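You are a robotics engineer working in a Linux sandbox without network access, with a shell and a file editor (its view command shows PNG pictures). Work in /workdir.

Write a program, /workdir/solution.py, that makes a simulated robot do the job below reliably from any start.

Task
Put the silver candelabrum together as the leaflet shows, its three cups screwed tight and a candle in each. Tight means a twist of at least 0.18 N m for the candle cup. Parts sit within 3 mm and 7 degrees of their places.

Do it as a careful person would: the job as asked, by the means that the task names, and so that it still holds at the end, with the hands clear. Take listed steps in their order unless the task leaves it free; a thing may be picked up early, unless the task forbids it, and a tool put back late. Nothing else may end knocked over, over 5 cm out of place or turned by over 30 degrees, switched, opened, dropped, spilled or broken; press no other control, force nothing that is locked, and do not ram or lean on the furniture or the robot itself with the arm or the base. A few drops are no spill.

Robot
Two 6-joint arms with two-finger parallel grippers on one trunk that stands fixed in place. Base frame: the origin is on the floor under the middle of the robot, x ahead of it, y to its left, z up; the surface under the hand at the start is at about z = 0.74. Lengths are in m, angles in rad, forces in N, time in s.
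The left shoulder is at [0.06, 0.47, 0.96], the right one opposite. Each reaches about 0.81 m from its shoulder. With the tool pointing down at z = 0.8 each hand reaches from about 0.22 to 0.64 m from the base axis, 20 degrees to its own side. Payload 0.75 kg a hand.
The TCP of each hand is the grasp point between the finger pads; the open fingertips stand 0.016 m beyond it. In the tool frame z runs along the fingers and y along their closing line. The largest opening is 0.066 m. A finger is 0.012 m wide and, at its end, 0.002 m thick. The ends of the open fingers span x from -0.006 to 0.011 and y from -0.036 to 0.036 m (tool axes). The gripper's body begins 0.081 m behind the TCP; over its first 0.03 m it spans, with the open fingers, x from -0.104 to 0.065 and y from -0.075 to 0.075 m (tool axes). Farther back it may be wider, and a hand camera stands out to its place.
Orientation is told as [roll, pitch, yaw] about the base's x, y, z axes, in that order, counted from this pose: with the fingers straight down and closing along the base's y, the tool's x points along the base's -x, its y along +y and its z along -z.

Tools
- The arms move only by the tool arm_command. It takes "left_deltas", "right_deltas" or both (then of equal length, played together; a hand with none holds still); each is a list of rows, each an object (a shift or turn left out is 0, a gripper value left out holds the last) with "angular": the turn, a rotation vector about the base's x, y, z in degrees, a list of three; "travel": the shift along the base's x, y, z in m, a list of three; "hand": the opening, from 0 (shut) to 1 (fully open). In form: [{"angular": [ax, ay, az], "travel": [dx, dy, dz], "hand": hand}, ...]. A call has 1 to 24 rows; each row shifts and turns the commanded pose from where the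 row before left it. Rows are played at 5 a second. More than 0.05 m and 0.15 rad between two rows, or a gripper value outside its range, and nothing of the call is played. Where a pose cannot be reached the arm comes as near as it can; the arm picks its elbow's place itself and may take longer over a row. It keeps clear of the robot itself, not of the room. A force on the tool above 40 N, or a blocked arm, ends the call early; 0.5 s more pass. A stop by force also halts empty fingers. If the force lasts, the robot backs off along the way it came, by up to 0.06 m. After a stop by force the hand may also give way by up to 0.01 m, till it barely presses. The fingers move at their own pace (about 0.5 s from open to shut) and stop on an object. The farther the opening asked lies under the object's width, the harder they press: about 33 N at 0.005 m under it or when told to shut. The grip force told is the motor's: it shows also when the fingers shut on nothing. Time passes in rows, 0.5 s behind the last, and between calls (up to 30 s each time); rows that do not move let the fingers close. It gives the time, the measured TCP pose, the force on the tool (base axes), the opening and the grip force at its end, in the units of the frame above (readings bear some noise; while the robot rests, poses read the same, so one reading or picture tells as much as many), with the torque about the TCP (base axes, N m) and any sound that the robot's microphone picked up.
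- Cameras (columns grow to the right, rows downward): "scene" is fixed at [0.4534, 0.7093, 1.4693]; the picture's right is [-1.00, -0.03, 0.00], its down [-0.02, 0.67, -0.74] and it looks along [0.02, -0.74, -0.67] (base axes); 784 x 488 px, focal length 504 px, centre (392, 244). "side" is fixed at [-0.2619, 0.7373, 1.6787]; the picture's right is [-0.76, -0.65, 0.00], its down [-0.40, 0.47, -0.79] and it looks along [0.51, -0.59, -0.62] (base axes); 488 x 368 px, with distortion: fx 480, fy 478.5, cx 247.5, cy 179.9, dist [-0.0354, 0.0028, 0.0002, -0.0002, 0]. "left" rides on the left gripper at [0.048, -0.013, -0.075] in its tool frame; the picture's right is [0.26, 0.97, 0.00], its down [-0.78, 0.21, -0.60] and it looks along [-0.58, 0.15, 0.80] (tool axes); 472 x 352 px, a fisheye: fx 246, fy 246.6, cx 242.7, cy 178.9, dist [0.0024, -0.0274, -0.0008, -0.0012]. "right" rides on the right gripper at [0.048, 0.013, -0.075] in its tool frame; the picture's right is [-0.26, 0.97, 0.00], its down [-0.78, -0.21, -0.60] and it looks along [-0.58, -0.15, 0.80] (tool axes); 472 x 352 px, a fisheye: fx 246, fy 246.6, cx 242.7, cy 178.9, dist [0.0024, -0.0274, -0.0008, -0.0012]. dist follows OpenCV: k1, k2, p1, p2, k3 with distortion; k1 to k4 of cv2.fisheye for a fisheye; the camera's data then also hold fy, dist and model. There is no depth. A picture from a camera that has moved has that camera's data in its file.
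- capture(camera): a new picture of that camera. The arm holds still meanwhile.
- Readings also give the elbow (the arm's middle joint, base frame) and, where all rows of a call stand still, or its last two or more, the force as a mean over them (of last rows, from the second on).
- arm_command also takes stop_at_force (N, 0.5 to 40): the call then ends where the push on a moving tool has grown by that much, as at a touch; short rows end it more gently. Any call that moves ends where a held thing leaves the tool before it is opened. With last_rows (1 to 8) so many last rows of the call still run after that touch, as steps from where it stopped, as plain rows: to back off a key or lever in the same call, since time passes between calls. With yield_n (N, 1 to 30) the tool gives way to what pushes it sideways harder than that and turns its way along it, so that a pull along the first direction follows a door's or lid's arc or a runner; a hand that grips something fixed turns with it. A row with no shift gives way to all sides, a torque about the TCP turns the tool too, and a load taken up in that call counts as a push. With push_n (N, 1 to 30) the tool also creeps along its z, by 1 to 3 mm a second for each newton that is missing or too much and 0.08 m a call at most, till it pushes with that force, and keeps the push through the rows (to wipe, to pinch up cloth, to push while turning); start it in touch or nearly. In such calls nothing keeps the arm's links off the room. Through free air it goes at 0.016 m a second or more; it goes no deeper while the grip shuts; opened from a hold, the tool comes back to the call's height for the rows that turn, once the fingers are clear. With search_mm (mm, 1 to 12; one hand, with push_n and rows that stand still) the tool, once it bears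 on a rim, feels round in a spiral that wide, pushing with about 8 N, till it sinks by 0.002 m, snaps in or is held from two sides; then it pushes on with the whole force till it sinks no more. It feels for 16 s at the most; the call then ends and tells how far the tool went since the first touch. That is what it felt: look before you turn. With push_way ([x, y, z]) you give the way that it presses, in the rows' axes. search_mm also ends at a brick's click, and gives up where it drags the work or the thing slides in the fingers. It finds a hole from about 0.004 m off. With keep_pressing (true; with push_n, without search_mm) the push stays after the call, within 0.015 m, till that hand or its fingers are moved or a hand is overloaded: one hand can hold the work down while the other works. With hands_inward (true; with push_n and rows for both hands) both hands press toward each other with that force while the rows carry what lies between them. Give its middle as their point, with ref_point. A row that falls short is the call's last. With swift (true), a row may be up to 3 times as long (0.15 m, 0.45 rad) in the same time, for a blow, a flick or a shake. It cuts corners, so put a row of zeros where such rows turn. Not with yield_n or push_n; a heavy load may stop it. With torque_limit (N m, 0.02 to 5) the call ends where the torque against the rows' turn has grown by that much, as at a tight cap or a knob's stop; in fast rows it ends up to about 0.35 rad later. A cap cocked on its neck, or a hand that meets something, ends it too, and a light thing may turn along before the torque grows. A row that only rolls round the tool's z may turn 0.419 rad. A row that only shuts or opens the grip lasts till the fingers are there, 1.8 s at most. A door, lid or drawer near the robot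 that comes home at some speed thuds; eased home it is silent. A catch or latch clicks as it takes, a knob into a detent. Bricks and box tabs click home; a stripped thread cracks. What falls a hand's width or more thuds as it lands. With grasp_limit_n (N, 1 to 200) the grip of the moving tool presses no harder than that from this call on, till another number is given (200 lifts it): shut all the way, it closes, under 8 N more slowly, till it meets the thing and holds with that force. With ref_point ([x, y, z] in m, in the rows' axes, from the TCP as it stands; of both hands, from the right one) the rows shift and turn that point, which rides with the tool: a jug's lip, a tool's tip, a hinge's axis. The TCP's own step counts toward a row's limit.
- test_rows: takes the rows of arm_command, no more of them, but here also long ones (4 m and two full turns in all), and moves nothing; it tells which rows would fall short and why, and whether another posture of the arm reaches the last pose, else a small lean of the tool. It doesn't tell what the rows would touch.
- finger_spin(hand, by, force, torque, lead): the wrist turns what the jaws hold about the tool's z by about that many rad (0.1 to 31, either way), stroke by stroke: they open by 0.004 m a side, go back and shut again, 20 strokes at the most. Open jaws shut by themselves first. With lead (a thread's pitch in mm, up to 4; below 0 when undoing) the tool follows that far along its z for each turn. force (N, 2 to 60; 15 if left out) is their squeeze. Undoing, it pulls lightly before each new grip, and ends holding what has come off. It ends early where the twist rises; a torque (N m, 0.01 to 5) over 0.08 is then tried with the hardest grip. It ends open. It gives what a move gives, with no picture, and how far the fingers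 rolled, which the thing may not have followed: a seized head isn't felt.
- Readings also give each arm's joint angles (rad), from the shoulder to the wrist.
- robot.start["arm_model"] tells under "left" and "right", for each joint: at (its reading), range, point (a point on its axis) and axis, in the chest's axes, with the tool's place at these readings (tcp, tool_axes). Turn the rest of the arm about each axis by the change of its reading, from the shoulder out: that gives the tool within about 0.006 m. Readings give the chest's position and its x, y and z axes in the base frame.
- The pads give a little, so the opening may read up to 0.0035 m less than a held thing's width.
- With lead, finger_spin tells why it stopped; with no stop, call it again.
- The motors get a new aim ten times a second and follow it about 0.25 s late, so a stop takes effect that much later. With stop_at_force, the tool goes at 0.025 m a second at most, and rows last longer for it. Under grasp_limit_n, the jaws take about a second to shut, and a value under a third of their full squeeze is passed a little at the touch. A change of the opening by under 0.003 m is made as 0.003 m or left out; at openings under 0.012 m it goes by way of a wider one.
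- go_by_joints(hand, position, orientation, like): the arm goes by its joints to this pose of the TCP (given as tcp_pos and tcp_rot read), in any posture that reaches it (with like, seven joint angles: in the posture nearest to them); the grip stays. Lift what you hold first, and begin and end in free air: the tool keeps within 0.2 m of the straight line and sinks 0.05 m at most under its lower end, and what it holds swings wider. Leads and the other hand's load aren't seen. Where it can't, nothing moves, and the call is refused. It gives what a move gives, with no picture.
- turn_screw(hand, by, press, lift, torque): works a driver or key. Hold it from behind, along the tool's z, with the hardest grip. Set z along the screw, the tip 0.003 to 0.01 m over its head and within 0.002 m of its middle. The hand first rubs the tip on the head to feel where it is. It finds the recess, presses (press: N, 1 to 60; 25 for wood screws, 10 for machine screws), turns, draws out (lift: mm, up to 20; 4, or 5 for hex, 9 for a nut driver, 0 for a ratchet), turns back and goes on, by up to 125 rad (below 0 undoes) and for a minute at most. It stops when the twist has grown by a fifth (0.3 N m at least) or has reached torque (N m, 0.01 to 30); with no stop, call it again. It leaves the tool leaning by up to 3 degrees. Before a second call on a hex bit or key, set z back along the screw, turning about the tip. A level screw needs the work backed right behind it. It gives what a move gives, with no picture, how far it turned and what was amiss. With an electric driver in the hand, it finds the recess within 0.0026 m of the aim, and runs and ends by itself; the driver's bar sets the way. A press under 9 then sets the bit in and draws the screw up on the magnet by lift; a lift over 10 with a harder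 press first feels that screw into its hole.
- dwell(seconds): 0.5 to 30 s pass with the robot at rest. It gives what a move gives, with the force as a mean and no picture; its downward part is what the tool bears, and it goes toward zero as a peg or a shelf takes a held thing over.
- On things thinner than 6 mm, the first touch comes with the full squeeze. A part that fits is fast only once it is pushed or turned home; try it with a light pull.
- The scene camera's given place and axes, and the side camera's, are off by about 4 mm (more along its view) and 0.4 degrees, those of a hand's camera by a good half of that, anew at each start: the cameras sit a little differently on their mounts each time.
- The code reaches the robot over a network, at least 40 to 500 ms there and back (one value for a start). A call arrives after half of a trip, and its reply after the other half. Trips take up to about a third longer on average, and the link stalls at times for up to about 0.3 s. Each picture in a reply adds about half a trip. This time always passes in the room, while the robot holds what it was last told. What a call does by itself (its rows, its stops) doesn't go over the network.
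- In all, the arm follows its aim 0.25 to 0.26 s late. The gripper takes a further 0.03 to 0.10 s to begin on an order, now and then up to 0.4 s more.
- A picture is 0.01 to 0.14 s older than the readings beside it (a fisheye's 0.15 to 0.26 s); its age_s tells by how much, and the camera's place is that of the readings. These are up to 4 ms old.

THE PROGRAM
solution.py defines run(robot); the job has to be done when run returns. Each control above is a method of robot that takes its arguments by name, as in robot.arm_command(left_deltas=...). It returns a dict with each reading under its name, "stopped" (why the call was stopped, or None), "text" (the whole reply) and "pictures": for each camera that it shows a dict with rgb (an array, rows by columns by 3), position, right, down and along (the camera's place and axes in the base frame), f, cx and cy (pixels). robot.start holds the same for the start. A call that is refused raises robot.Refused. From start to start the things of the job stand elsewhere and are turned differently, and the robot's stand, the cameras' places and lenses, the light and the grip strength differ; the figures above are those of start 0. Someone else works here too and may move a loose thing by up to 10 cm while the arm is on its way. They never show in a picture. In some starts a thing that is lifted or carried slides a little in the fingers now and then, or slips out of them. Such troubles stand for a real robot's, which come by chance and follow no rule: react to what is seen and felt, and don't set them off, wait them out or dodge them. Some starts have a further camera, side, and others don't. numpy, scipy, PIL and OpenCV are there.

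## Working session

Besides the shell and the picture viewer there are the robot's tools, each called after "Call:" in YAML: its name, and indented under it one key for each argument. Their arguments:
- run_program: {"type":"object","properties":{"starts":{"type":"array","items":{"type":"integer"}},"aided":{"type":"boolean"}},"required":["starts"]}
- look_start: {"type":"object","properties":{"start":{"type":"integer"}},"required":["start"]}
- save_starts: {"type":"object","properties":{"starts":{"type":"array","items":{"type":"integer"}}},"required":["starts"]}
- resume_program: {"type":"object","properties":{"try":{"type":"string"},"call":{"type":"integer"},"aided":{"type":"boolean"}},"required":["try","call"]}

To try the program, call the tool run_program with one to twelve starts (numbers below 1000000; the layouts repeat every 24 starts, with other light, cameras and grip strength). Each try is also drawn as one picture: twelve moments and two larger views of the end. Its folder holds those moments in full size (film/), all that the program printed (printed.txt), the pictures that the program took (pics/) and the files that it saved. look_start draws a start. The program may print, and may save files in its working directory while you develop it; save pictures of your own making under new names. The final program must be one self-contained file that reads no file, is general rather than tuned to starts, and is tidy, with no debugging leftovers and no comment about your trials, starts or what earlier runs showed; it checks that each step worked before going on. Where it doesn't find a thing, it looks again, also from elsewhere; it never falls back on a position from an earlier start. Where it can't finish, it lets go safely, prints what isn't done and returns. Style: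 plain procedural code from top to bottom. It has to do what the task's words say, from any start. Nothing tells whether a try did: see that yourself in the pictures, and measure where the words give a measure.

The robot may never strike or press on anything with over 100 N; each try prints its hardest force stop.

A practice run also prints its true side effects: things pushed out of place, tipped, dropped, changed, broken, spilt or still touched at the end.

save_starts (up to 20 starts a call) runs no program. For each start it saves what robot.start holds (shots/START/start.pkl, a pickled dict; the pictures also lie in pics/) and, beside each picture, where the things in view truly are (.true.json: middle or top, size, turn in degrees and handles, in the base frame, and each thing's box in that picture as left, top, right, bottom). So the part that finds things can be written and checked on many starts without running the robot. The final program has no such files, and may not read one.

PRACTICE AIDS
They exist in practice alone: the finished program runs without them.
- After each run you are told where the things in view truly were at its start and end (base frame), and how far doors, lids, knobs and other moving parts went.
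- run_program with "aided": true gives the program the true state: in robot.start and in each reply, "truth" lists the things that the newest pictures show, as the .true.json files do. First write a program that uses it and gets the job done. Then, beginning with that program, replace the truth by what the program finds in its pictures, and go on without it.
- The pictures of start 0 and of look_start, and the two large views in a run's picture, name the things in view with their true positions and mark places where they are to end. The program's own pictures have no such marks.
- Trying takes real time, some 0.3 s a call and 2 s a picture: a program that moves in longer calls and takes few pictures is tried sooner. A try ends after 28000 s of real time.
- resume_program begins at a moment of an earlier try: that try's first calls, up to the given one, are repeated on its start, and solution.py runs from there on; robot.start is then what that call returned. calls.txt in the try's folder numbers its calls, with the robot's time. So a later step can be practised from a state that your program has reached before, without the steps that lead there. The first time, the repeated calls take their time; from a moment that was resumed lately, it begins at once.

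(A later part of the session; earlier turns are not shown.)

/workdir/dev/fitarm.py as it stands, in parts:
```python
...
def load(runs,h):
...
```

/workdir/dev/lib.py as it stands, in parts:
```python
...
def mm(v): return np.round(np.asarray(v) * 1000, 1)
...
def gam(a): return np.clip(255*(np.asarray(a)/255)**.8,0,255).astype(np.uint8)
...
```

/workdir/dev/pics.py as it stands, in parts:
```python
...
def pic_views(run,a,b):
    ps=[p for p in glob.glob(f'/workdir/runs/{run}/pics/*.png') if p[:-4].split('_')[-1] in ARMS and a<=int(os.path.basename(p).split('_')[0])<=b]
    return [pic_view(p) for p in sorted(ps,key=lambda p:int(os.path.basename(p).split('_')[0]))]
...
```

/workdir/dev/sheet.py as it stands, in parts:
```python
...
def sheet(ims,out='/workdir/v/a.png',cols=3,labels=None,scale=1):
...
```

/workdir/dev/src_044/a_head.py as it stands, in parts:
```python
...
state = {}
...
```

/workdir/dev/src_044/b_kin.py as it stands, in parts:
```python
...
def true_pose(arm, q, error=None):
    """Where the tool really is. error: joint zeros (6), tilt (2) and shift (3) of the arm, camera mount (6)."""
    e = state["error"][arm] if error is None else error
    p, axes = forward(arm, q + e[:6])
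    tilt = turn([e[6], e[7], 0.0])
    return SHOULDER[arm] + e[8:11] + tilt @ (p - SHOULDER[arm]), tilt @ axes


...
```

```bash
cd /workdir && sed -n 1,330p dev/src/j_act.py
```

```text
# ---------------------------------------------------------------- getting about and looking closely

def travel(arm, goal, width, obstacles, held=None):
    """Take an arm to a posture by a clear way; empty fingers open to a width as it starts."""
    corners = None if goal is None else route(arm, read_joints(arm), goal, width, obstacles, held)
    if corners is None:
        raise RuntimeError("the " + arm + " arm has no clear way")
    path = [q for a, b in zip(corners, corners[1:]) for q in joint_line(arm, a, b)]
    follow(arm, path, None if held else width, rest=2)


def park(arm):
    if np.abs(read_joints(arm) - parking(arm)).max() > 0.1:
        travel(arm, parking(arm), OPEN, world_now())


def rise_to(arm, z, **options):
    """Lift the tool straight up to a height, or as nearly straight as the arm can."""
    p, axes = tool(arm)
    if z > p[2] + 0.002 and not glide(arm, spot(p, z), axes, 0.012, **options):
        q = read_joints(arm)
        follow(arm, joint_line(arm, q, raised(arm, q, z - p[2]), 0.012), **options)


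def look_at(arm, place, obstacles):
    """Two pictures of a place from different sides."""
    options = []
    for azimuth, lean, distance in itertools.product(HEADINGS, (0.1, 0.45), (0.11, 0.14, 0.17)):
        axes = attitude(azimuth, lean)
        q = joints_for(arm, place - axes @ [-0.02, 0, distance], axes)
        if q is not None:
            options.append((strain(q) + 0.3 * np.abs(q - read_joints(arm)).sum() + 20 * distance, azimuth, q))
    views, used = [], []
    for _, azimuth, q in sorted(options, key=lambda option: option[0]):
        if len(views) < 2 and all(np.cos(azimuth - a) < 0.3 for a in used) and clearance(arm, [q], OPEN, obstacles) > 0.02:
            travel(arm, q, OPEN, obstacles)
            views.append(take_view(arm))
            used.append(azimuth)
    return views


def best_fit(views, kind, poses, freedom):
    """The best of the fits from several starting poses, the first one preferred, and the share of it confirmed."""
    fits = [fit(views, kind, pose, freedom, 0.003, True) for pose in poses]
    merits = [share * min(count / 20, 1) * (0.85 if k else 1) for k, (_, share, count) in enumerate(fits)]
    pose, share, count = fits[int(np.argmax(merits))]
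    keep(views, kind, poses[0], pose, share, count)  # dev
    return pose, share * min(count / 20, 1)


def check_grip(pick):
    if abs(opening(pick["arm"]) - pick["width"]) > 0.003:
        raise RuntimeError("the " + pick["held"]["kind"] + " has turned over in the fingers or left them")


def check_hold(pick, views):
    """Correct where the held part sits in the fingers, in case it has slid or swung."""
    check_grip(pick)
    held, local, starts = pick["held"], [], []
    for view in views:
        p, axes = true_pose(view["arm"], view["q"])
        local.append(dict(view, origin=(view["origin"] - p) @ axes, axes=axes.T @ view["axes"],
                          clear=within_lens(view) if pick["width"] > 0.024 else view["clear"]))
    kind, pinch, shifts = held["kind"], GRIP[held["kind"]][0] * held["axes"][:, 2], shifts_within([0.008, 0, 0.008])
    for swing in np.linspace(-0.6, 0.6, 21):
        p, axes = held["p"] + pinch - rot_y(swing) @ pinch, rot_y(swing) @ held["axes"]
        scores = edge_scores(local, kind, (p, axes), shifts, True) - 8 * np.linalg.norm(shifts, axis=1) - 0.15 * abs(swing)
        starts.append((scores.max(), p + shifts[scores.argmax()], axes))
    poses = [(held["p"], held["axes"])] + [start[1:] for start in sorted(starts, key=lambda start: -start[0])[:4]]
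    (p, axes), share = best_fit(local, kind, poses, loose([0.001, 0.0003, 0.001], [0, 0.02, 0], about=pinch))
    note("   hold", mm(p - held["p"]), np.degrees(turn_between(held["axes"], axes)[1]).round(1), round(share, 2))  # dev
    if share > (0.2 if kind == "branch" else 0.27):
        held.update(p=p, axes=axes)


# ---------------------------------------------------------------- taking and setting down

def doubt(place, complaint):
    """Ask for a new survey, unless the last one was made for this very place and has confirmed it."""
    if not any(np.linalg.norm(place - earlier) < 0.005 for earlier in state["doubted"]):
        state["doubted"].append(place)
        raise RuntimeError(complaint)


def bore_contrast(view, centre):
    """How much a spot differs in colour from a level ring round it."""
    ring = np.stack([np.cos(HEADINGS), np.sin(HEADINGS), 0 * HEADINGS], 1)
    inside, around = (np.median(sample(view["rgb"], project(view, centre + r * ring)), axis=0) for r in (0.001, 0.006))
    return np.linalg.norm(inside - around)


def still_there(arm, part):
    """A part as the hand above it sees it. Only the height of its bore tells an overturned pan from an upright one."""
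    views, kind, offset = [take_view(arm)], part["kind"], 0.0
    if kind == "foot":
        kind, offset = "rod", UP * (ROD_TOP - height("rod"))
    model = settled(kind, part["p"], np.eye(3)) if kind == "pan" else part
    if on_its_side(model):
        seen = fit_on_side(views, model, np.radians(np.arange(-30, 31, 5)))
        p, axes, share = seen["p"], seen["axes"], seen["share"]
    else:
        (p, axes), share = locate(views, kind, (model["p"] + offset, model["axes"]), shifts_within([0.01, 0.01, 0]),
                                  *resting_freedom(model))
    note("   there", mm(p - offset - model["p"]), round(share, 2))  # dev
    if share < min(0.52 * plain(part), 0.33):
        doubt(part["p"], "the " + part["kind"] + " isn't where it was")
        return part
    if kind != "pan":
        return dict(part, p=p - offset, axes=axes)
    if share < 0.45 and bore_contrast(views[0], p + UP * height(kind)) > 2 * bore_contrast(views[0], p + UP * 0.002):
        axes = DOWN
    state["corrected"] = [pan for pan in state["corrected"] if not overlap(pan, part)]
    if axes[2, 2] * part["axes"][2, 2] < 0:
        state["corrected"].append(settled(kind, p, axes))
        raise RuntimeError("the pan is the other way up")
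    return dict(part, p=p + UP * (part["p"] - model["p"]))


def seize(part, plan):
    """Close the fingers on a part on the table. Returns the grasp as it really is."""
    arm, kind, width = plan["arm"], part["kind"], plan["grip"][3]
    note("take", kind, mm(part["p"]), arm, plan["grip"][0], round(plan["cost"], 1))  # dev
    state["tried"].append((part["p"], (arm, plan["grip"][0])))
    park(other(arm))
    travel(arm, joints_for(arm, plan["p"] + UP * plan["rise"], plan["axes"], 0.03), plan["open"], world_now())
    seen = ways_up(still_there(arm, part))[plan["way"]]
    pick = grasp(seen, arm, plan["grip"])
    pinch = pick["held"]["p"] + GRIP[kind][0] * pick["held"]["axes"][:, 2]
    come_down(arm, pinch, pick["p"] + pick["axes"] @ pinch, pick["axes"], 0.0008)
    p, axes = tool(arm)
    pick["held"]["p"] += ((pick["p"] + pick["axes"] @ pinch - p) @ axes - pinch) * [1, 0, 1]
    state["open"] = pick["open"]
    gripped = set_fingers(arm, 0, 14 if kind == "candle" else 200)
    note("   gripped", gripped, state["reply"][arm + "_finger_force"])  # dev
    if not max(width - 0.0075, 0.0012) < gripped < width + 0.003:
        raise RuntimeError("the fingers didn't get the " + kind)
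    return dict(pick, width=gripped, source=(seen["p"], seen["axes"]))


def take(part, plan):
    """Lift a part off the table; the branch goes higher, since its arms may swing."""
    pick = seize(part, plan)
    state.update(holding=pick, loose=[other_part for other_part in state["loose"] if other_part is not part])
    rise_to(pick["arm"], tool(pick["arm"])[0][2] + pick["rise"] + 0.06 * (part["kind"] == "branch"), rest=2)
    check_grip(pick)
    return pick


def let_go(pick):
    state["holding"] = None
    set_fingers(pick["arm"], pick["open"], 200)


def set_down(pick, p, axes):
    """Stand or lay the held part on the table. Returns the part at its new place."""
    arm, held, kind = pick["arm"], pick["held"], pick["held"]["kind"]
    note("set down", kind, mm(p))  # dev
    above = holding(held, p + UP * pick["rise"], axes)
    travel(arm, joints_for(arm, *above, 0.03), pick["width"], world_now(), held)
    check_hold(pick, [take_view(arm)])
    come_down(arm, held["p"], p + UP * 0.003, holding(held, p, axes)[1], 0.002)
    ease_to(arm, held["p"], p - UP * 0.0015, 0.003, learn=False)
    part = settled(kind, carried(arm, held["p"]), axes)
    let_go(pick)
    rise_to(arm, above[0][2], rest=2)
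    return part


def slide(part, plan):
    """Slide a part over the mat and look where it has got to."""
    arm, kind = plan["arm"], part["kind"]
    pick = seize(part, plan)
    if not glide(arm, *plan["end"], 0.007, learn=False):
        raise RuntimeError("the " + kind + " can't be slid")
    follow(arm, [read_joints(arm)], learn=False)
    moved = as_held(arm, pick["held"])
    part.update(settled(kind, moved["p"], moved["axes"]))
    let_go(pick)
    rise_to(arm, tool(arm)[0][2] + pick["rise"])
    views = look_at(arm, part["p"] + UP * ROD_TOP / 2 * (kind == "foot"), np.r_[world_now(), posts(part) + [0, 0, 0.06, 0, 0]])
    (p, axes), share = locate(views, kind, (part["p"], part["axes"]), shifts_within([0.03, 0.03, 0]), *resting_freedom(part))
    note("   slid to", mm(p), mm(p - part["p"]), round(share, 2))  # dev
    if share < 0.52 * PLAIN[kind]:
        raise RuntimeError("the " + kind + " isn't where it was slid to")
    part.update(p=spot(p, part["p"][2]), axes=axes)


def move_part(part, plan):
    checkpoint()  # dev
    if "end" in plan:
        slide(part, plan)
    else:
        pick = take(part, plan)
        state["loose"].append(set_down(pick, *plan["rest"]))


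# ---------------------------------------------------------------- mounting

# Where a part is tried round a mouth: along the camera's line of sight first, where the mouth's place is least sure.
TAPS = 0.0016 * np.array([(0, 0), (1, 0), (-1, 0), (0.5, 0.9), (0.5, -0.9), (-0.5, 0.9), (-0.5, -0.9), (2, 0), (-2, 0)])


def beneath(kind, index):
    """The piece that a part is aimed at, and where it should be."""
    base = state["sockets"][index]
    if kind in ORDER[:5]:
        return "rod", base + UP * (ROD_TOP - height("rod"))
    if kind == "pan" and index:
        return "seat", base + UP * (SEAT["pan"] - 0.013)
    below = ORDER[ORDER.index(kind) - 1]
    return below, base + UP * SEAT[below]


def socket_seen(index, place):
    """Take note of where a socket was seen: the middle one places the foot, an outer one turns the branch."""
    site = state["sockets"][0]
    if index:
        along = (place - site) * (1 if index == 1 else -1)
        set_sockets(site, np.arctan2(along[1], along[0]))
    else:
        set_sockets(place, state["heading"])
        state["foot"]["p"] = state["sockets"][0]


def sidestep(held):
    """How far back along its x the tool steps, so that its camera sees past the held part to the socket below."""
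    lean = np.arccos(np.clip(-held["axes"][2, 2], -1, 1)) * (-1 if held["axes"][0, 2] > 0.15 else 1)
    return -0.045 if lean < -0.4 else 0.027 * max(0.0, 1 - lean / 0.52)


def sight(pick, index, goal):
    """Look at a socket from the sides and from in front, past the held part. Returns where the part begins to slide on."""
    arm, held, kind = pick["arm"], pick["held"], pick["held"]["kind"]
    obstacles, mouth = world_now(), state["sockets"][index] + UP * MOUTH[kind]
    aside, postures = sidestep(held), {}
    for step in sorted(range(-5, 6), key=abs):
        p, axes = holding(held, mouth + UP * HOVER, rot_z(0.2 * step) @ goal)
        q, inner = joints_for(arm, p - aside * axes[:, 0], axes, 0.05 * (step == 0)), postures.get(step - np.sign(step))
        if q is not None and (step == 0 or inner is not None and np.abs(q - inner).max() < 0.6
                              and clearance(arm, [q], pick["width"], obstacles, held) > 0.006):
            postures[step] = q
    if not postures:
        raise RuntimeError("no room to look at the place for the " + kind)
    pair = max(itertools.product(postures, repeat=2),
               key=lambda s: min(s[1] - s[0], 6) - 0.2 * abs(s[0] + s[1]) - 0.5 * sum(strain(postures[k]) for k in s))
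    views = []
    for step in [k for k in dict.fromkeys(pair) if k] + [0]:
        travel(arm, postures[step], pick["width"], obstacles, held)
        views.append(take_view(arm))
    check_hold(pick, views[-2:])
    target, expected = beneath(kind, index)
    depth = 0.009 if index and kind == "pan" else 0.003 if kind == "branch" else 0.0
    shifts = shifts_within([0.004, 0.016, depth] if index else [0.007, 0.007, depth], rot_z(state["heading"]))
    views = [blanked(view, [as_held(arm, held, view["q"])]) for view in views]
    (p, _), share = locate(views, target, (expected, np.eye(3)), shifts, loose([0.002, 0.002, 0.002 if depth else 0.0007]))
    note("   sight", pair, target, mm(p - expected), round(share, 2))  # dev
    if share < 0.22:
        doubt(mouth, "the place for the " + kind + " isn't where it was")
        return mouth
    socket_seen(index, p)
    return mouth + p - expected


def put_on(pick, index, goal, mouth):
    """Bring the held part onto a socket's mouth and press it lightly. Returns whether it sank in.

    The depths are pairs: how far it must sink when it is aimed so far down. A cup sinks little, so it feels for the rim first.
    """
    arm, held, kind = pick["arm"], pick["held"], pick["held"]["kind"]
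    point, (p, axes) = held["p"], holding(held, mouth + UP * 0.028, goal)
    q = joints_for(arm, p, axes, 0.05)
    if q is None or np.abs(q - read_joints(arm)).max() > 0.8:
        raise RuntimeError("the " + kind + " has turned too far in the fingers")
    follow(arm, joint_line(arm, read_joints(arm), q, 0.025))
    come_down(arm, point, mouth + UP * 0.004, axes, 0.0004)
    depths = np.array([(0.0036, 0.008), (0.0085, 0.0125)])
    if kind == "pan" and index:
        depths = np.array([(0.0145, 0.019)]) + mouth[2] - state["sockets"][index][2] - MOUTH[kind]
    elif kind == "cup":
        beside = mouth + 0.0055 * axes[:, 1]
        line_up(arm, point, beside, 0.001)
        ease_to(arm, point, beside - UP * 0.004, 0.002, learn=False)
        depths = np.array([(0.0011, 0.0056)]) + mouth[2] - carried(arm, point)[2]
        note("   rim", mm(carried(arm, point) - beside))  # dev
        ease_to(arm, point, beside + UP * 0.004)
        line_up(arm, point, mouth)
    return all(sinks(arm, point, mouth, *depth) for depth in depths)


def slide_home(pick, index):
    """Lower a part that is on its socket as far as the hand has room."""
    arm, held, kind = pick["arm"], pick["held"], pick["held"]["kind"]
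    obstacles, base = world_now(), state["sockets"][index][2]
    here, (p, axes) = carried(arm, held["p"]), tool(arm)
    low = max(base + MOUTH[kind] - 0.012, base + SEAT[kind])
    for z in np.linspace(low, base + SEAT[kind], int((low - base - SEAT[kind]) / 0.003) + 2):
        q = joints_for(arm, p + UP * (z - here[2]), axes, 0.02)
        if kind not in TRIPLE and (q is None or clearance(arm, [q], pick["open"], obstacles) < 0.002):
            break
        low = z
    while True:
        z = max(low, here[2] - 0.02)
        ease_to(arm, held["p"], spot(here, z), 0.005, learn=False)
        reached = carried(arm, held["p"])[2]
        note("   slid", mm(reached - base - SEAT[kind]), mm(z - base - SEAT[kind]), mm(carried(arm, held["p"]) - here)[:2])  # dev
        if z == low or reached > here[2] - 0.002:
            break
        here = spot(here, reached)
    if kind in ("nozzle", "candle") and reached > low + 0.0015:
        ease_to(arm, held["p"], spot(here, low - 0.008), 0.002, learn=False)
        note("   pressed", mm(carried(arm, held["p"])[2] - low))  # dev


def find_heading(views):
    """The mounted branch's heading, the one nearest to the last of the two that look alike, and how well it shows."""
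    site, guess = state["sockets"][0], state["heading"]
    ends = [index for index in (1, 2) if ("pan", index) in state["done"]]
    if not ends:
        swings = sorted(np.radians(np.arange(-90, 90, 4)), key=abs)
        poses = [(site + UP * SEAT["branch"], rot_z(guess + swing)) for swing in swings]
        (_, axes), share = best_fit(views, "branch", poses, loose([0.0007] * 3, [0.005, 0.02, 0.04], rot_z(guess)))
        return np.arctan2(axes[1, 0], axes[0, 0]), share
    headings, scores = guess + np.radians(np.arange(-90, 90)), 0.0
    play = shifts_within([0.004, 0, 0 if 0 in state["tight"] else 0.008], step=0.002)
    for index in ends:
        shifts = np.concatenate([socket_places(site, h)[index] - state["sockets"][index] + play @ rot_z(h).T for h in headings])
        scores += edge_scores(views, "pan", (seated("pan", index)["p"], np.eye(3)), shifts).reshape(len(headings), -1).max(1)
    note("   pans", np.round(np.sort(scores / len(ends))[[-1, -10, 90]], 2))  # dev
    return headings[scores.argmax()], (scores.max() - np.median(scores)) / len(ends)
```

```bash
cd /workdir && cat dev/src/b_kin.py dev/src/c_move.py
```

```text
# ---------------------------------------------------------------- arm geometry

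SHOULDER = {"left": np.array([0.06, 0.47, 0.96]), "right": np.array([0.06, -0.47, 0.96])}
UPPER_ARM = np.array([0.0596, 0.0, 0.3])
FOREARM = 0.3
HAND = 0.1997
DOWN = np.diag([-1.0, 1.0, -1.0])
JOINT_LOW = np.array([-2.9, -1.6, 0.38, -2.95, 0.26, -2.95])
JOINT_HIGH = np.array([2.9, 1.212, 2.7, 2.95, 2.14, 2.95])
MOUNT = {"left": (np.array([0.0477, -0.01255, -0.0751]), turn([-0.5439, -0.4187, 1.2648])),
         "right": (np.array([0.0477, 0.01273, -0.0744]), turn([-0.4483, -0.5824, 1.7599]))}


def attitude(azimuth, lean=0.0, roll=0.0):
    """Fingers down, leaning toward an azimuth, then rolled about their own axis."""
    return rot_z(azimuth) @ rot_y(-lean) @ DOWN @ rot_z(roll)


def bearing(arm, p):
    return float(np.arctan2(p[1] - SHOULDER[arm][1], p[0] - SHOULDER[arm][0]))


def links(arm, q):
    """Elbow, wrist and the tool's axes at these joint angles."""
    upper = rot_z(q[0]) @ rot_y(q[1])
    fore = upper @ rot_y(q[2])
    elbow = SHOULDER[arm] + upper @ UPPER_ARM
    return elbow, elbow + FOREARM * fore[:, 2], fore @ rot_z(q[3]) @ rot_y(q[4]) @ rot_z(q[5])


def forward(arm, q):
    _, wrist, axes = links(arm, q)
    return wrist + HAND * axes[:, 2], axes


def inverse(arm, p, axes):
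    """Joint angles for a pose, elbow up; None if the wrist can't get there."""
    w = p - HAND * axes[:, 2] - SHOULDER[arm]
    upper, crank = np.linalg.norm(UPPER_ARM), np.arctan2(UPPER_ARM[0], UPPER_ARM[2])
    cosine = (w @ w - upper ** 2 - FOREARM ** 2) / (2 * upper * FOREARM)
    if cosine > 1:
        return None
    bend = np.arccos(cosine)
    yaw = np.arctan2(w[1], w[0])
    pitch = np.arctan2(np.hypot(w[0], w[1]), w[2]) - np.arctan2(FOREARM * np.sin(bend), upper + FOREARM * cosine)
    m = (rot_z(yaw) @ rot_y(pitch + bend)).T @ axes
    return np.array([yaw, pitch - crank, bend + crank, np.arctan2(m[1, 2], m[0, 2]),
                     np.arccos(np.clip(m[2, 2], -1, 1)), np.arctan2(m[2, 1], -m[2, 0])])


def true_pose(arm, q, error=None):
    """Where the tool really is. error: joint zeros (6), tilt (2) and shift (3) of the arm, camera mount (6)."""
    e = state["error"][arm] if error is None else error
    p, axes = forward(arm, q + e[:6])
    tilt = turn([e[6], e[7], 0.0])
    return SHOULDER[arm] + e[8:11] + tilt @ (p - SHOULDER[arm]), tilt @ axes


def true_camera(arm, q, error=None):
    e = state["error"][arm] if error is None else error
    p, axes = true_pose(arm, q, e)
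    return p + axes @ (MOUNT[arm][0] + e[14:17]), axes @ turn(e[11:14]) @ MOUNT[arm][1]


def joints_for(arm, p, axes, slack=0.0):
    """Joint readings at which the tool is really at this pose; None near a limit or a singular posture."""
    e = state["error"][arm]
    tilt = turn([e[6], e[7], 0.0])
    q = inverse(arm, SHOULDER[arm] + tilt.T @ (p - SHOULDER[arm] - e[8:11]), tilt.T @ axes)
    if q is None:
        return None
    q = q - e[:6]
    return q if (q > JOINT_LOW - slack).all() and (q < JOINT_HIGH + slack).all() else None


# ---------------------------------------------------------------- moving

# How far each joint's aim must lead it before it moves, and by how much that may differ as it is learnt.
STICTION = np.array([0.0028, 0.016, 0.007, 0.0022, 0.004, 0.0033])
STICTION_PLAY = np.array([0.005, 0.012, 0.011, 0.006, 0.007, 0.006])
OPEN = 0.066


def read_pose(arm):
    reply = state["reply"]
    return np.array(reply[arm + "_tcp_pos"]), Rotation.from_euler("xyz", reply[arm + "_tcp_rot"]).as_matrix() @ DOWN


def read_joints(arm):
    """The mean of the joint readings and of what the pose reading implies."""
    sign = np.array([-1, 1, 1, -1, 1, -1]) if arm == "left" else 1
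    read = np.delete(state["reply"][arm + "_joint angles"], 2) * sign
    implied = inverse(arm, *read_pose(arm))
    return read if implied is None or np.abs(implied - read).max() > 0.012 else (read + implied) / 2


def tool(arm):
    return true_pose(arm, read_joints(arm))


def opening(arm):
    return state["reply"][arm + "_grip_width"]


def droop(arm, q):
    """How far each joint comes to rest beyond its aim under the arm's weight."""
    elbow, wrist, axes = links(arm, q)
    out = np.array([np.cos(q[0]), np.sin(q[0]), 0.0])
    mass = wrist + 0.11 * axes[:, 2]
    load = 9.81 * np.array([0, (mass - SHOULDER[arm]) @ out, (mass - elbow) @ out, 0, 0, 0])
    return load * np.array([0, 0.0046, 0.0012, 0, 0, 0])


def rows_along(arm, aims):
    poses = [state["aim"][arm]] + [forward(arm, q) for q in aims]
    return [{"travel": (b[0] - a[0]).tolist(), "angular": np.degrees(turn_between(a[1], b[1])).tolist()}
            for a, b in zip(poses, poses[1:])]


def command(arm, rows, **options):
    """Play rows and keep track of the commanded pose. Returns False at a torque limit; any other stop is an error."""
    for first in range(0, len(rows), 24):
        batch = rows[first:first + 24]
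        reply = state["reply"] = state["robot"].arm_command(**{arm + "_deltas": batch}, **options)
        if reply["stopped"] or any("out of reach" in key for key in reply):
            note(arm, len(batch), options, reply["stopped"], [reply[k] for k in reply if "out of reach" in k])  # dev
            state["aim"][arm] = read_pose(arm)
            if "torque_limit" in options and "torque" in (reply["stopped"] or ""):
                return False
            raise RuntimeError(reply["stopped"] or "a pose was out of reach")
        p, axes = state["aim"][arm]
        for row in batch:
            p = p + np.array(row.get("travel", (0, 0, 0)))
            axes = turn(np.radians(row.get("angular", (0, 0, 0)))) @ axes
        state["aim"][arm] = p, axes
    return True


def follow(arm, path, width=None, rest=0, learn=True):
    """Go through these joint readings, aiming ahead of each joint by the pull it needs to move that way."""
    ahead, back = state["pull"][arm]
    way, travelled, aims = np.zeros(6), np.zeros(6), []
    for q, step in zip(path, np.diff([read_joints(arm)] + list(path), axis=0)):
        fresh = (np.abs(step) > 1e-4) & (np.sign(step) != way)
        way = np.where(fresh, np.sign(step), way)
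        travelled = np.where(fresh, 0, travelled) + step
        aims.append(q - droop(arm, q) + (ahead + back) / 2 + way * (ahead - back) / 2)
    rows = []
    for row in rows_along(arm, aims):
        parts = int(max(np.linalg.norm(row["travel"]) / 0.0495, np.linalg.norm(row["angular"]) / 8.5)) + 1
        rows += [{key: [v / parts for v in row[key]] for key in row} for _ in range(parts)]
    rows += [{} for _ in range(rest)]
    if width is not None:
        rows[0]["hand"] = min(width / OPEN, 1.0)
    command(arm, rows)
    if learn:
        short = 0.6 * np.clip(path[-1] - read_joints(arm), -0.012, 0.012)
        for pull, sign in ((ahead, 1), (back, -1)):
            pull += short * (sign * travelled > 0.0015)
            pull[:] = np.clip(pull, sign * STICTION - STICTION_PLAY, sign * STICTION + STICTION_PLAY)


def eased(count):
    """Fractions of a move that start and end gently."""
    speed = np.minimum(np.minimum(np.arange(count) + 0.6, count - np.arange(count) - 0.4), 2.0)
    return np.cumsum(speed) / speed.sum()


def joint_line(arm, start, goal, pace=0.036):
    count = 1
    while True:
        path = [start + (goal - start) * f for f in eased(count)]
        poses = [forward(arm, q) for q in [start] + path]
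        excess = max(max(np.linalg.norm(b[0] - a[0]) / pace, np.linalg.norm(turn_between(a[1], b[1])) / (3.3 * pace))
                     for a, b in zip(poses, poses[1:]))
        if excess <= 1:
            return path
        count = max(count + 1, int(count * excess * 0.8))


def straight_line(arm, start, goal, pace=0.02):
    """Joint readings along a straight line between two true poses; None if the arm can't follow it."""
    shift, spin = goal[0] - start[0], turn_between(start[1], goal[1])
    count = int(max(np.linalg.norm(shift) / pace, np.linalg.norm(spin) / 0.08)) + 2
    path = [joints_for(arm, start[0] + f * shift, turn(f * spin) @ start[1], 0.04) for f in eased(count)]
    if any(q is None for q in path) or np.abs(np.diff(path, axis=0)).max() > 0.5:
        return None
    return path


def glide(arm, p, axes, pace=0.02, **options):
    path = straight_line(arm, tool(arm), (p, axes), pace)
    if path is not None:
        follow(arm, path, **options)
    return path is not None


def carried(arm, point, q=None):
    """Where a point given in the tool's axes is."""
    p, axes = true_pose(arm, read_joints(arm) if q is None else q)
    return p + axes @ point


def trimmed(arm, q, point, target):
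    """Bring a point of the tool over a target, mostly with the wrist, whose joints stick the least."""
    weight = np.array([0.12, 0.0, 0.04, 1.0, 1.0, 0.0])
    here = carried(arm, point, q)
    slope = np.array([carried(arm, point, q + 1e-4 * step) - here for step in np.diag(weight)]).T[:2] / 1e-4
    step = slope.T @ np.linalg.solve(slope @ slope.T + 1e-4 * np.eye(2), (target - here)[:2])
    return q + weight * np.clip(step, -0.05, 0.05)


def plumb(arm, point, target):
    """Joint readings that put a point of the tool on a target nearly straight above or below it."""
    p, axes = tool(arm)
    q = joints_for(arm, p + UP * (target - p - axes @ point)[2], axes, 0.06)
    return read_joints(arm) if q is None else trimmed(arm, q, point, target)


def ease_to(arm, point, target, pace=0.004, **options):
    follow(arm, joint_line(arm, read_joints(arm), plumb(arm, point, target), pace), **options)


def line_up(arm, point, target, tolerance=0.0004):
    for _ in range(4):
        if gap(carried(arm, point), target) < tolerance:
            break
        follow(arm, [trimmed(arm, read_joints(arm), point, target)])


def sinks(arm, point, place, least, aim):
    """Aim a point of the tool some way below a place. Returns whether it got at least so far below it."""
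    ease_to(arm, point, place - UP * aim, 0.002, learn=False)
    note("   feel", least, mm(carried(arm, point) - place))  # dev
    return carried(arm, point)[2] < place[2] - least


def come_down(arm, point, target, axes, tolerance):
    """Bring a point of the tool down onto a target, ever more slowly."""
    for above, pace in ((0.025, 0.015), (0.01, 0.005)):
        if carried(arm, point)[2] > target[2] + above + 0.004:
            glide(arm, target + UP * above - axes @ point, axes, pace)
    for attempt in range(5):
        ease_to(arm, point, target)
        if attempt > 1 or abs(carried(arm, point)[2] - target[2]) < 0.0015:
            line_up(arm, point, target, tolerance)
            if abs(carried(arm, point)[2] - target[2]) < 0.0025:
                break
    note("   down", mm(carried(arm, point) - target))  # dev


def roll(arm, angle, pace=0.41, **options):
    count = int(abs(angle) / pace) + 1
    row = {"angular": np.degrees(state["aim"][arm][1][:, 2] * angle / count).tolist()}
    return command(arm, [row] * count, **options)


def set_fingers(arm, width, force=None):
    options = {} if force is None else {"grasp_limit_n": force}
    command(arm, [{"hand": min(width / OPEN, 1.0)}, {}], **options)
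    return opening(arm)


def take_over(arm):
    """Give the arm an absolute aim, since the commanded pose can't be read."""
    q = read_joints(arm)
    p, axes = forward(arm, q - droop(arm, q))
    angles = Rotation.from_matrix(axes @ DOWN).as_euler("xyz")
    state["reply"] = state["robot"].go_by_joints(hand=arm, position=p.tolist(), orientation=angles.tolist(),
                                                 like=state["reply"][arm + "_joint angles"])
    state["aim"][arm] = p, axes
```

```bash
cd /workdir && cat > /tmp/r4.py <<'EOF'
exec(open('/workdir/dev/pics.py').read())
run='044_start156'
state.update(pickle.load(open(f'/tmp/st_{run}.pkl','rb')))
ims=[];lab=[]
for n in (101,113,123,291,298,330,340,349,362,370,380,388,481,573,656,740,828,839):
    v=pic_views(run,n,n)[0]; p,ax=true_pose(v['arm'],v['q']); print(n,mm(p),'lean %.0f'%np.degrees(np.arccos(-ax[2,2])),v['q'].round(3))
    if n in (123,388,481,573,656,740): ims.append(gam(v['rgb'])); lab.append(n)
sheet(ims,labels=lab,cols=3)
print(state['error'])
import pickle
S=pickle.load(open(glob.glob('/workdir/shots/*/start.pkl')[0],'rb'))
print([ (j['range']) for j in S['arm_model']['right']['joints']] if 'joints' in S['arm_model']['right'] else S['arm_model']['right'])
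EOF
python /tmp/r4.py; grep -c . runs/044_start156/calls.txt; awk '$1>=520 && $1<=720' runs/044_start156/calls.txt | grep -v capture | awk '{printf "%s:%s:%s ", $1,$2,substr($4,1,3)}'
```

```text
101 [460.2  -1.4 804.6] lean 20 [ 0.899  0.889  1.064 -0.168  0.891  0.482]
113 [ 538.9 -411.6  801.4] lean 20 [-0.025  0.657  1.52   0.408  1.036 -1.804]
123 [ 360.1 -106.7  812.3] lean 20 [ 0.735  0.657  1.481  0.366  1.16  -2.042]
291 [396.2 -34.9 806.2] lean 20 [ 0.824  0.7    1.426  0.327  0.803 -0.932]
298 [ 571.1 -331.2  806.6] lean 20 [ 0.139  0.707  1.405  0.404  0.954 -1.378]
330 [272.5 -18.4 806.8] lean 0 [ 1.125  0.691  1.394 -0.001  1.095 -0.954]
340 [ 478.  -389.6  809.2] lean 0 [ 0.181  0.481  1.771  0.007  0.923 -2.162]
349 [ 471.8 -204.4  803.6] lean 20 [ 0.705  0.653  1.524 -0.422  1.     1.752]
362 [ 382.7 -391.1  797.8] lean 20 [ 0.109  0.429  1.972  0.24   1.06  -2.638]
370 [ 306.4 -174.2  801.7] lean 20 [ 0.721  0.499  1.825  0.334  1.065 -2.341]
380 [ 628.8 -409.8  803.2] lean 20 [ 0.177  0.772  1.294 -0.304  0.852  0.899]
388 [ 663.  -129.7  824.3] lean 46 [ 0.591  0.972  0.997 -0.626  0.535  0.875]
481 [ 653.3 -150.   823.2] lean 31 [0.471 0.983 0.866 0.084 0.788 0.58 ]
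573 [ 658.  -131.4  812.4] lean 39 [ 0.628  1.109  0.708 -0.565  0.887  1.   ]
656 [ 658.2 -134.6  808.3] lean 44 [ 0.639  1.071  0.838 -0.733  0.782 -1.977]
740 [ 659.  -133.7  811.8] lean 44 [ 0.64   1.077  0.812 -0.715  0.805 -1.995]
828 [ 660.4 -134.   813.8] lean 44 [ 0.639  1.072  0.821 -0.728  0.793 -1.981]
839 [ 477.9 -572.4  802.4] lean 44 [-0.015  0.856  1.3   -0.518  1.612 -0.642]
{'left': array([-0.0021,  0.0053,  0.0014,  0.0267, -0.0018, -0.0279,  0.0018, -0.0052,  0.0007, -0.001 ,  0.0002, -0.0005, -0.001 , -0.0002, -0.0001, -0.0005,  0.0024]), 'right': array([ 0.0047,  0.002 , -0.0125, -0.0039, -0.0196, -0.0099,  0.0021,  0.0024, -0.0007,  0.001 , -0.0016, -0.0017, -0.0049, -0.0003, -0.0012,  0.0009,  0.0008])}
{'at': [0.67492, -0.00733, 0.0, 1.54863, 0.00262, 1.61251, 0.67422], 'range': [[-3.05433, 3.05433], [-1.81514, 1.22173], [0.0, 0.0], [0.03491, 3.10669], [-3.05433, 3.05433], [-1.8326, 2.19911], [-3.05433, 3.05433]], 'point': [[0.06, -0.47, -0.048], [0.06, -0.47, 0.0], [0.06, -0.47, 0.0], [0.1048, -0.4342, 0.3004], [0.2609, -0.3093, 0.3063], [0.3389, -0.2468, 0.3093], [0.3377, -0.2474, 0.2045]], 'axis': [[0.0, 0.0, 1.0], [-0.6248, 0.7808, 0.0], [0.0, 0.0, 0.0], [-0.6248, 0.7808, 0.0], [0.7804, 0.6246, 0.0295], [-0.6249, 0.7807, 0.0027], [-0.0112, -0.0055, -0.9999]], 'slides': [False, False, False, False, False, False, False], 'tcp': [0.3367, -0.2479, 0.1095], 'tool_axes': [[-0.9999, 0.0001, 0.0104], [0.0, 1.0, -0.0055], [-0.0104, -0.0055, -0.9999]]}
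1795
520:1232.3:arm 521:1234.1:arm 522:1235.8:arm 523:1236.9:go_ 524:1238.0:go_ 525:1239.2:arm 526:1241.5:arm 527:1245.8:arm 528:1251.3:arm 529:1255.0:arm 531:1259.3:arm 533:1263.4:arm 535:1267.0:arm 537:1270.1:arm 539:1273.5:arm 541:1277.3:arm 543:1283.6:arm 544:1285.1:arm 546:1288.6:arm 548:1292.2:arm 550:1296.3:arm 552:1301.7:arm 554:1305.1:arm 556:1309.1:arm 558:1311.9:arm 560:1315.9:arm 562:1318.9:arm 563:1322.6:arm 565:1326.8:arm 567:1331.0:arm 569:1334.5:arm 571:1337.8:arm 573:1341.2:arm 575:1345.0:arm 577:1351.2:arm 578:1352.7:arm 580:1356.3:arm 582:1359.8:arm 584:1363.8:arm 586:1369.2:arm 588:1372.6:arm 590:1376.5:arm 592:1379.3:arm 594:1383.2:arm 596:1386.2:arm 597:1421.9:arm 598:1424.5:arm 600:1426.6:arm 601:1428.2:arm 602:1429.9:arm 603:1431.1:arm 604:1432.2:go_ 605:1433.2:go_ 606:1434.5:arm 607:1436.5:arm 608:1441.1:arm 609:1446.8:arm 610:1448.4:arm 611:1452.1:arm 613:1456.2:arm 615:1460.4:arm 617:1464.0:arm 619:1467.2:arm 621:1470.6:arm 623:1474.4:arm 625:1480.6:arm 626:1482.1:arm 628:1485.7:arm 630:1489.3:arm 632:1493.3:arm 634:1498.7:arm 636:1502.1:arm 638:1506.1:arm 640:1508.8:arm 642:1512.8:arm 644:1515.8:arm 645:1519.5:arm 647:1523.7:arm 649:1528.0:arm 651:1531.5:arm 653:1534.7:arm 655:1538.1:arm 657:1541.9:arm 659:1548.1:arm 660:1549.5:arm 662:1553.1:arm 664:1556.7:arm 666:1560.6:arm 668:1566.1:arm 670:1569.4:arm 672:1573.4:arm 674:1576.4:arm 676:1580.5:arm 678:1583.5:arm 679:1619.1:arm 680:1621.8:arm 682:1623.9:arm 683:1625.9:arm 684:1628.2:arm 685:1629.5:arm 686:1630.5:arm 687:1631.6:arm 688:1632.6:arm 689:1633.7:arm 690:1634.8:go_ 691:1635.8:go_ 692:1637.1:arm 693:1639.4:arm 694:1643.8:arm 695:1649.5:arm 696:1651.0:arm 697:1654.7:arm 699:1658.8:arm 701:1663.0:arm 703:1666.6:arm 705:1669.8:arm 707:1673.2:arm 709:1677.0:arm 711:1683.4:arm 712:1684.9:arm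 714:1688.5:arm 716:1692.0:arm 718:1696.0:arm 720:1701.5:arm 
```

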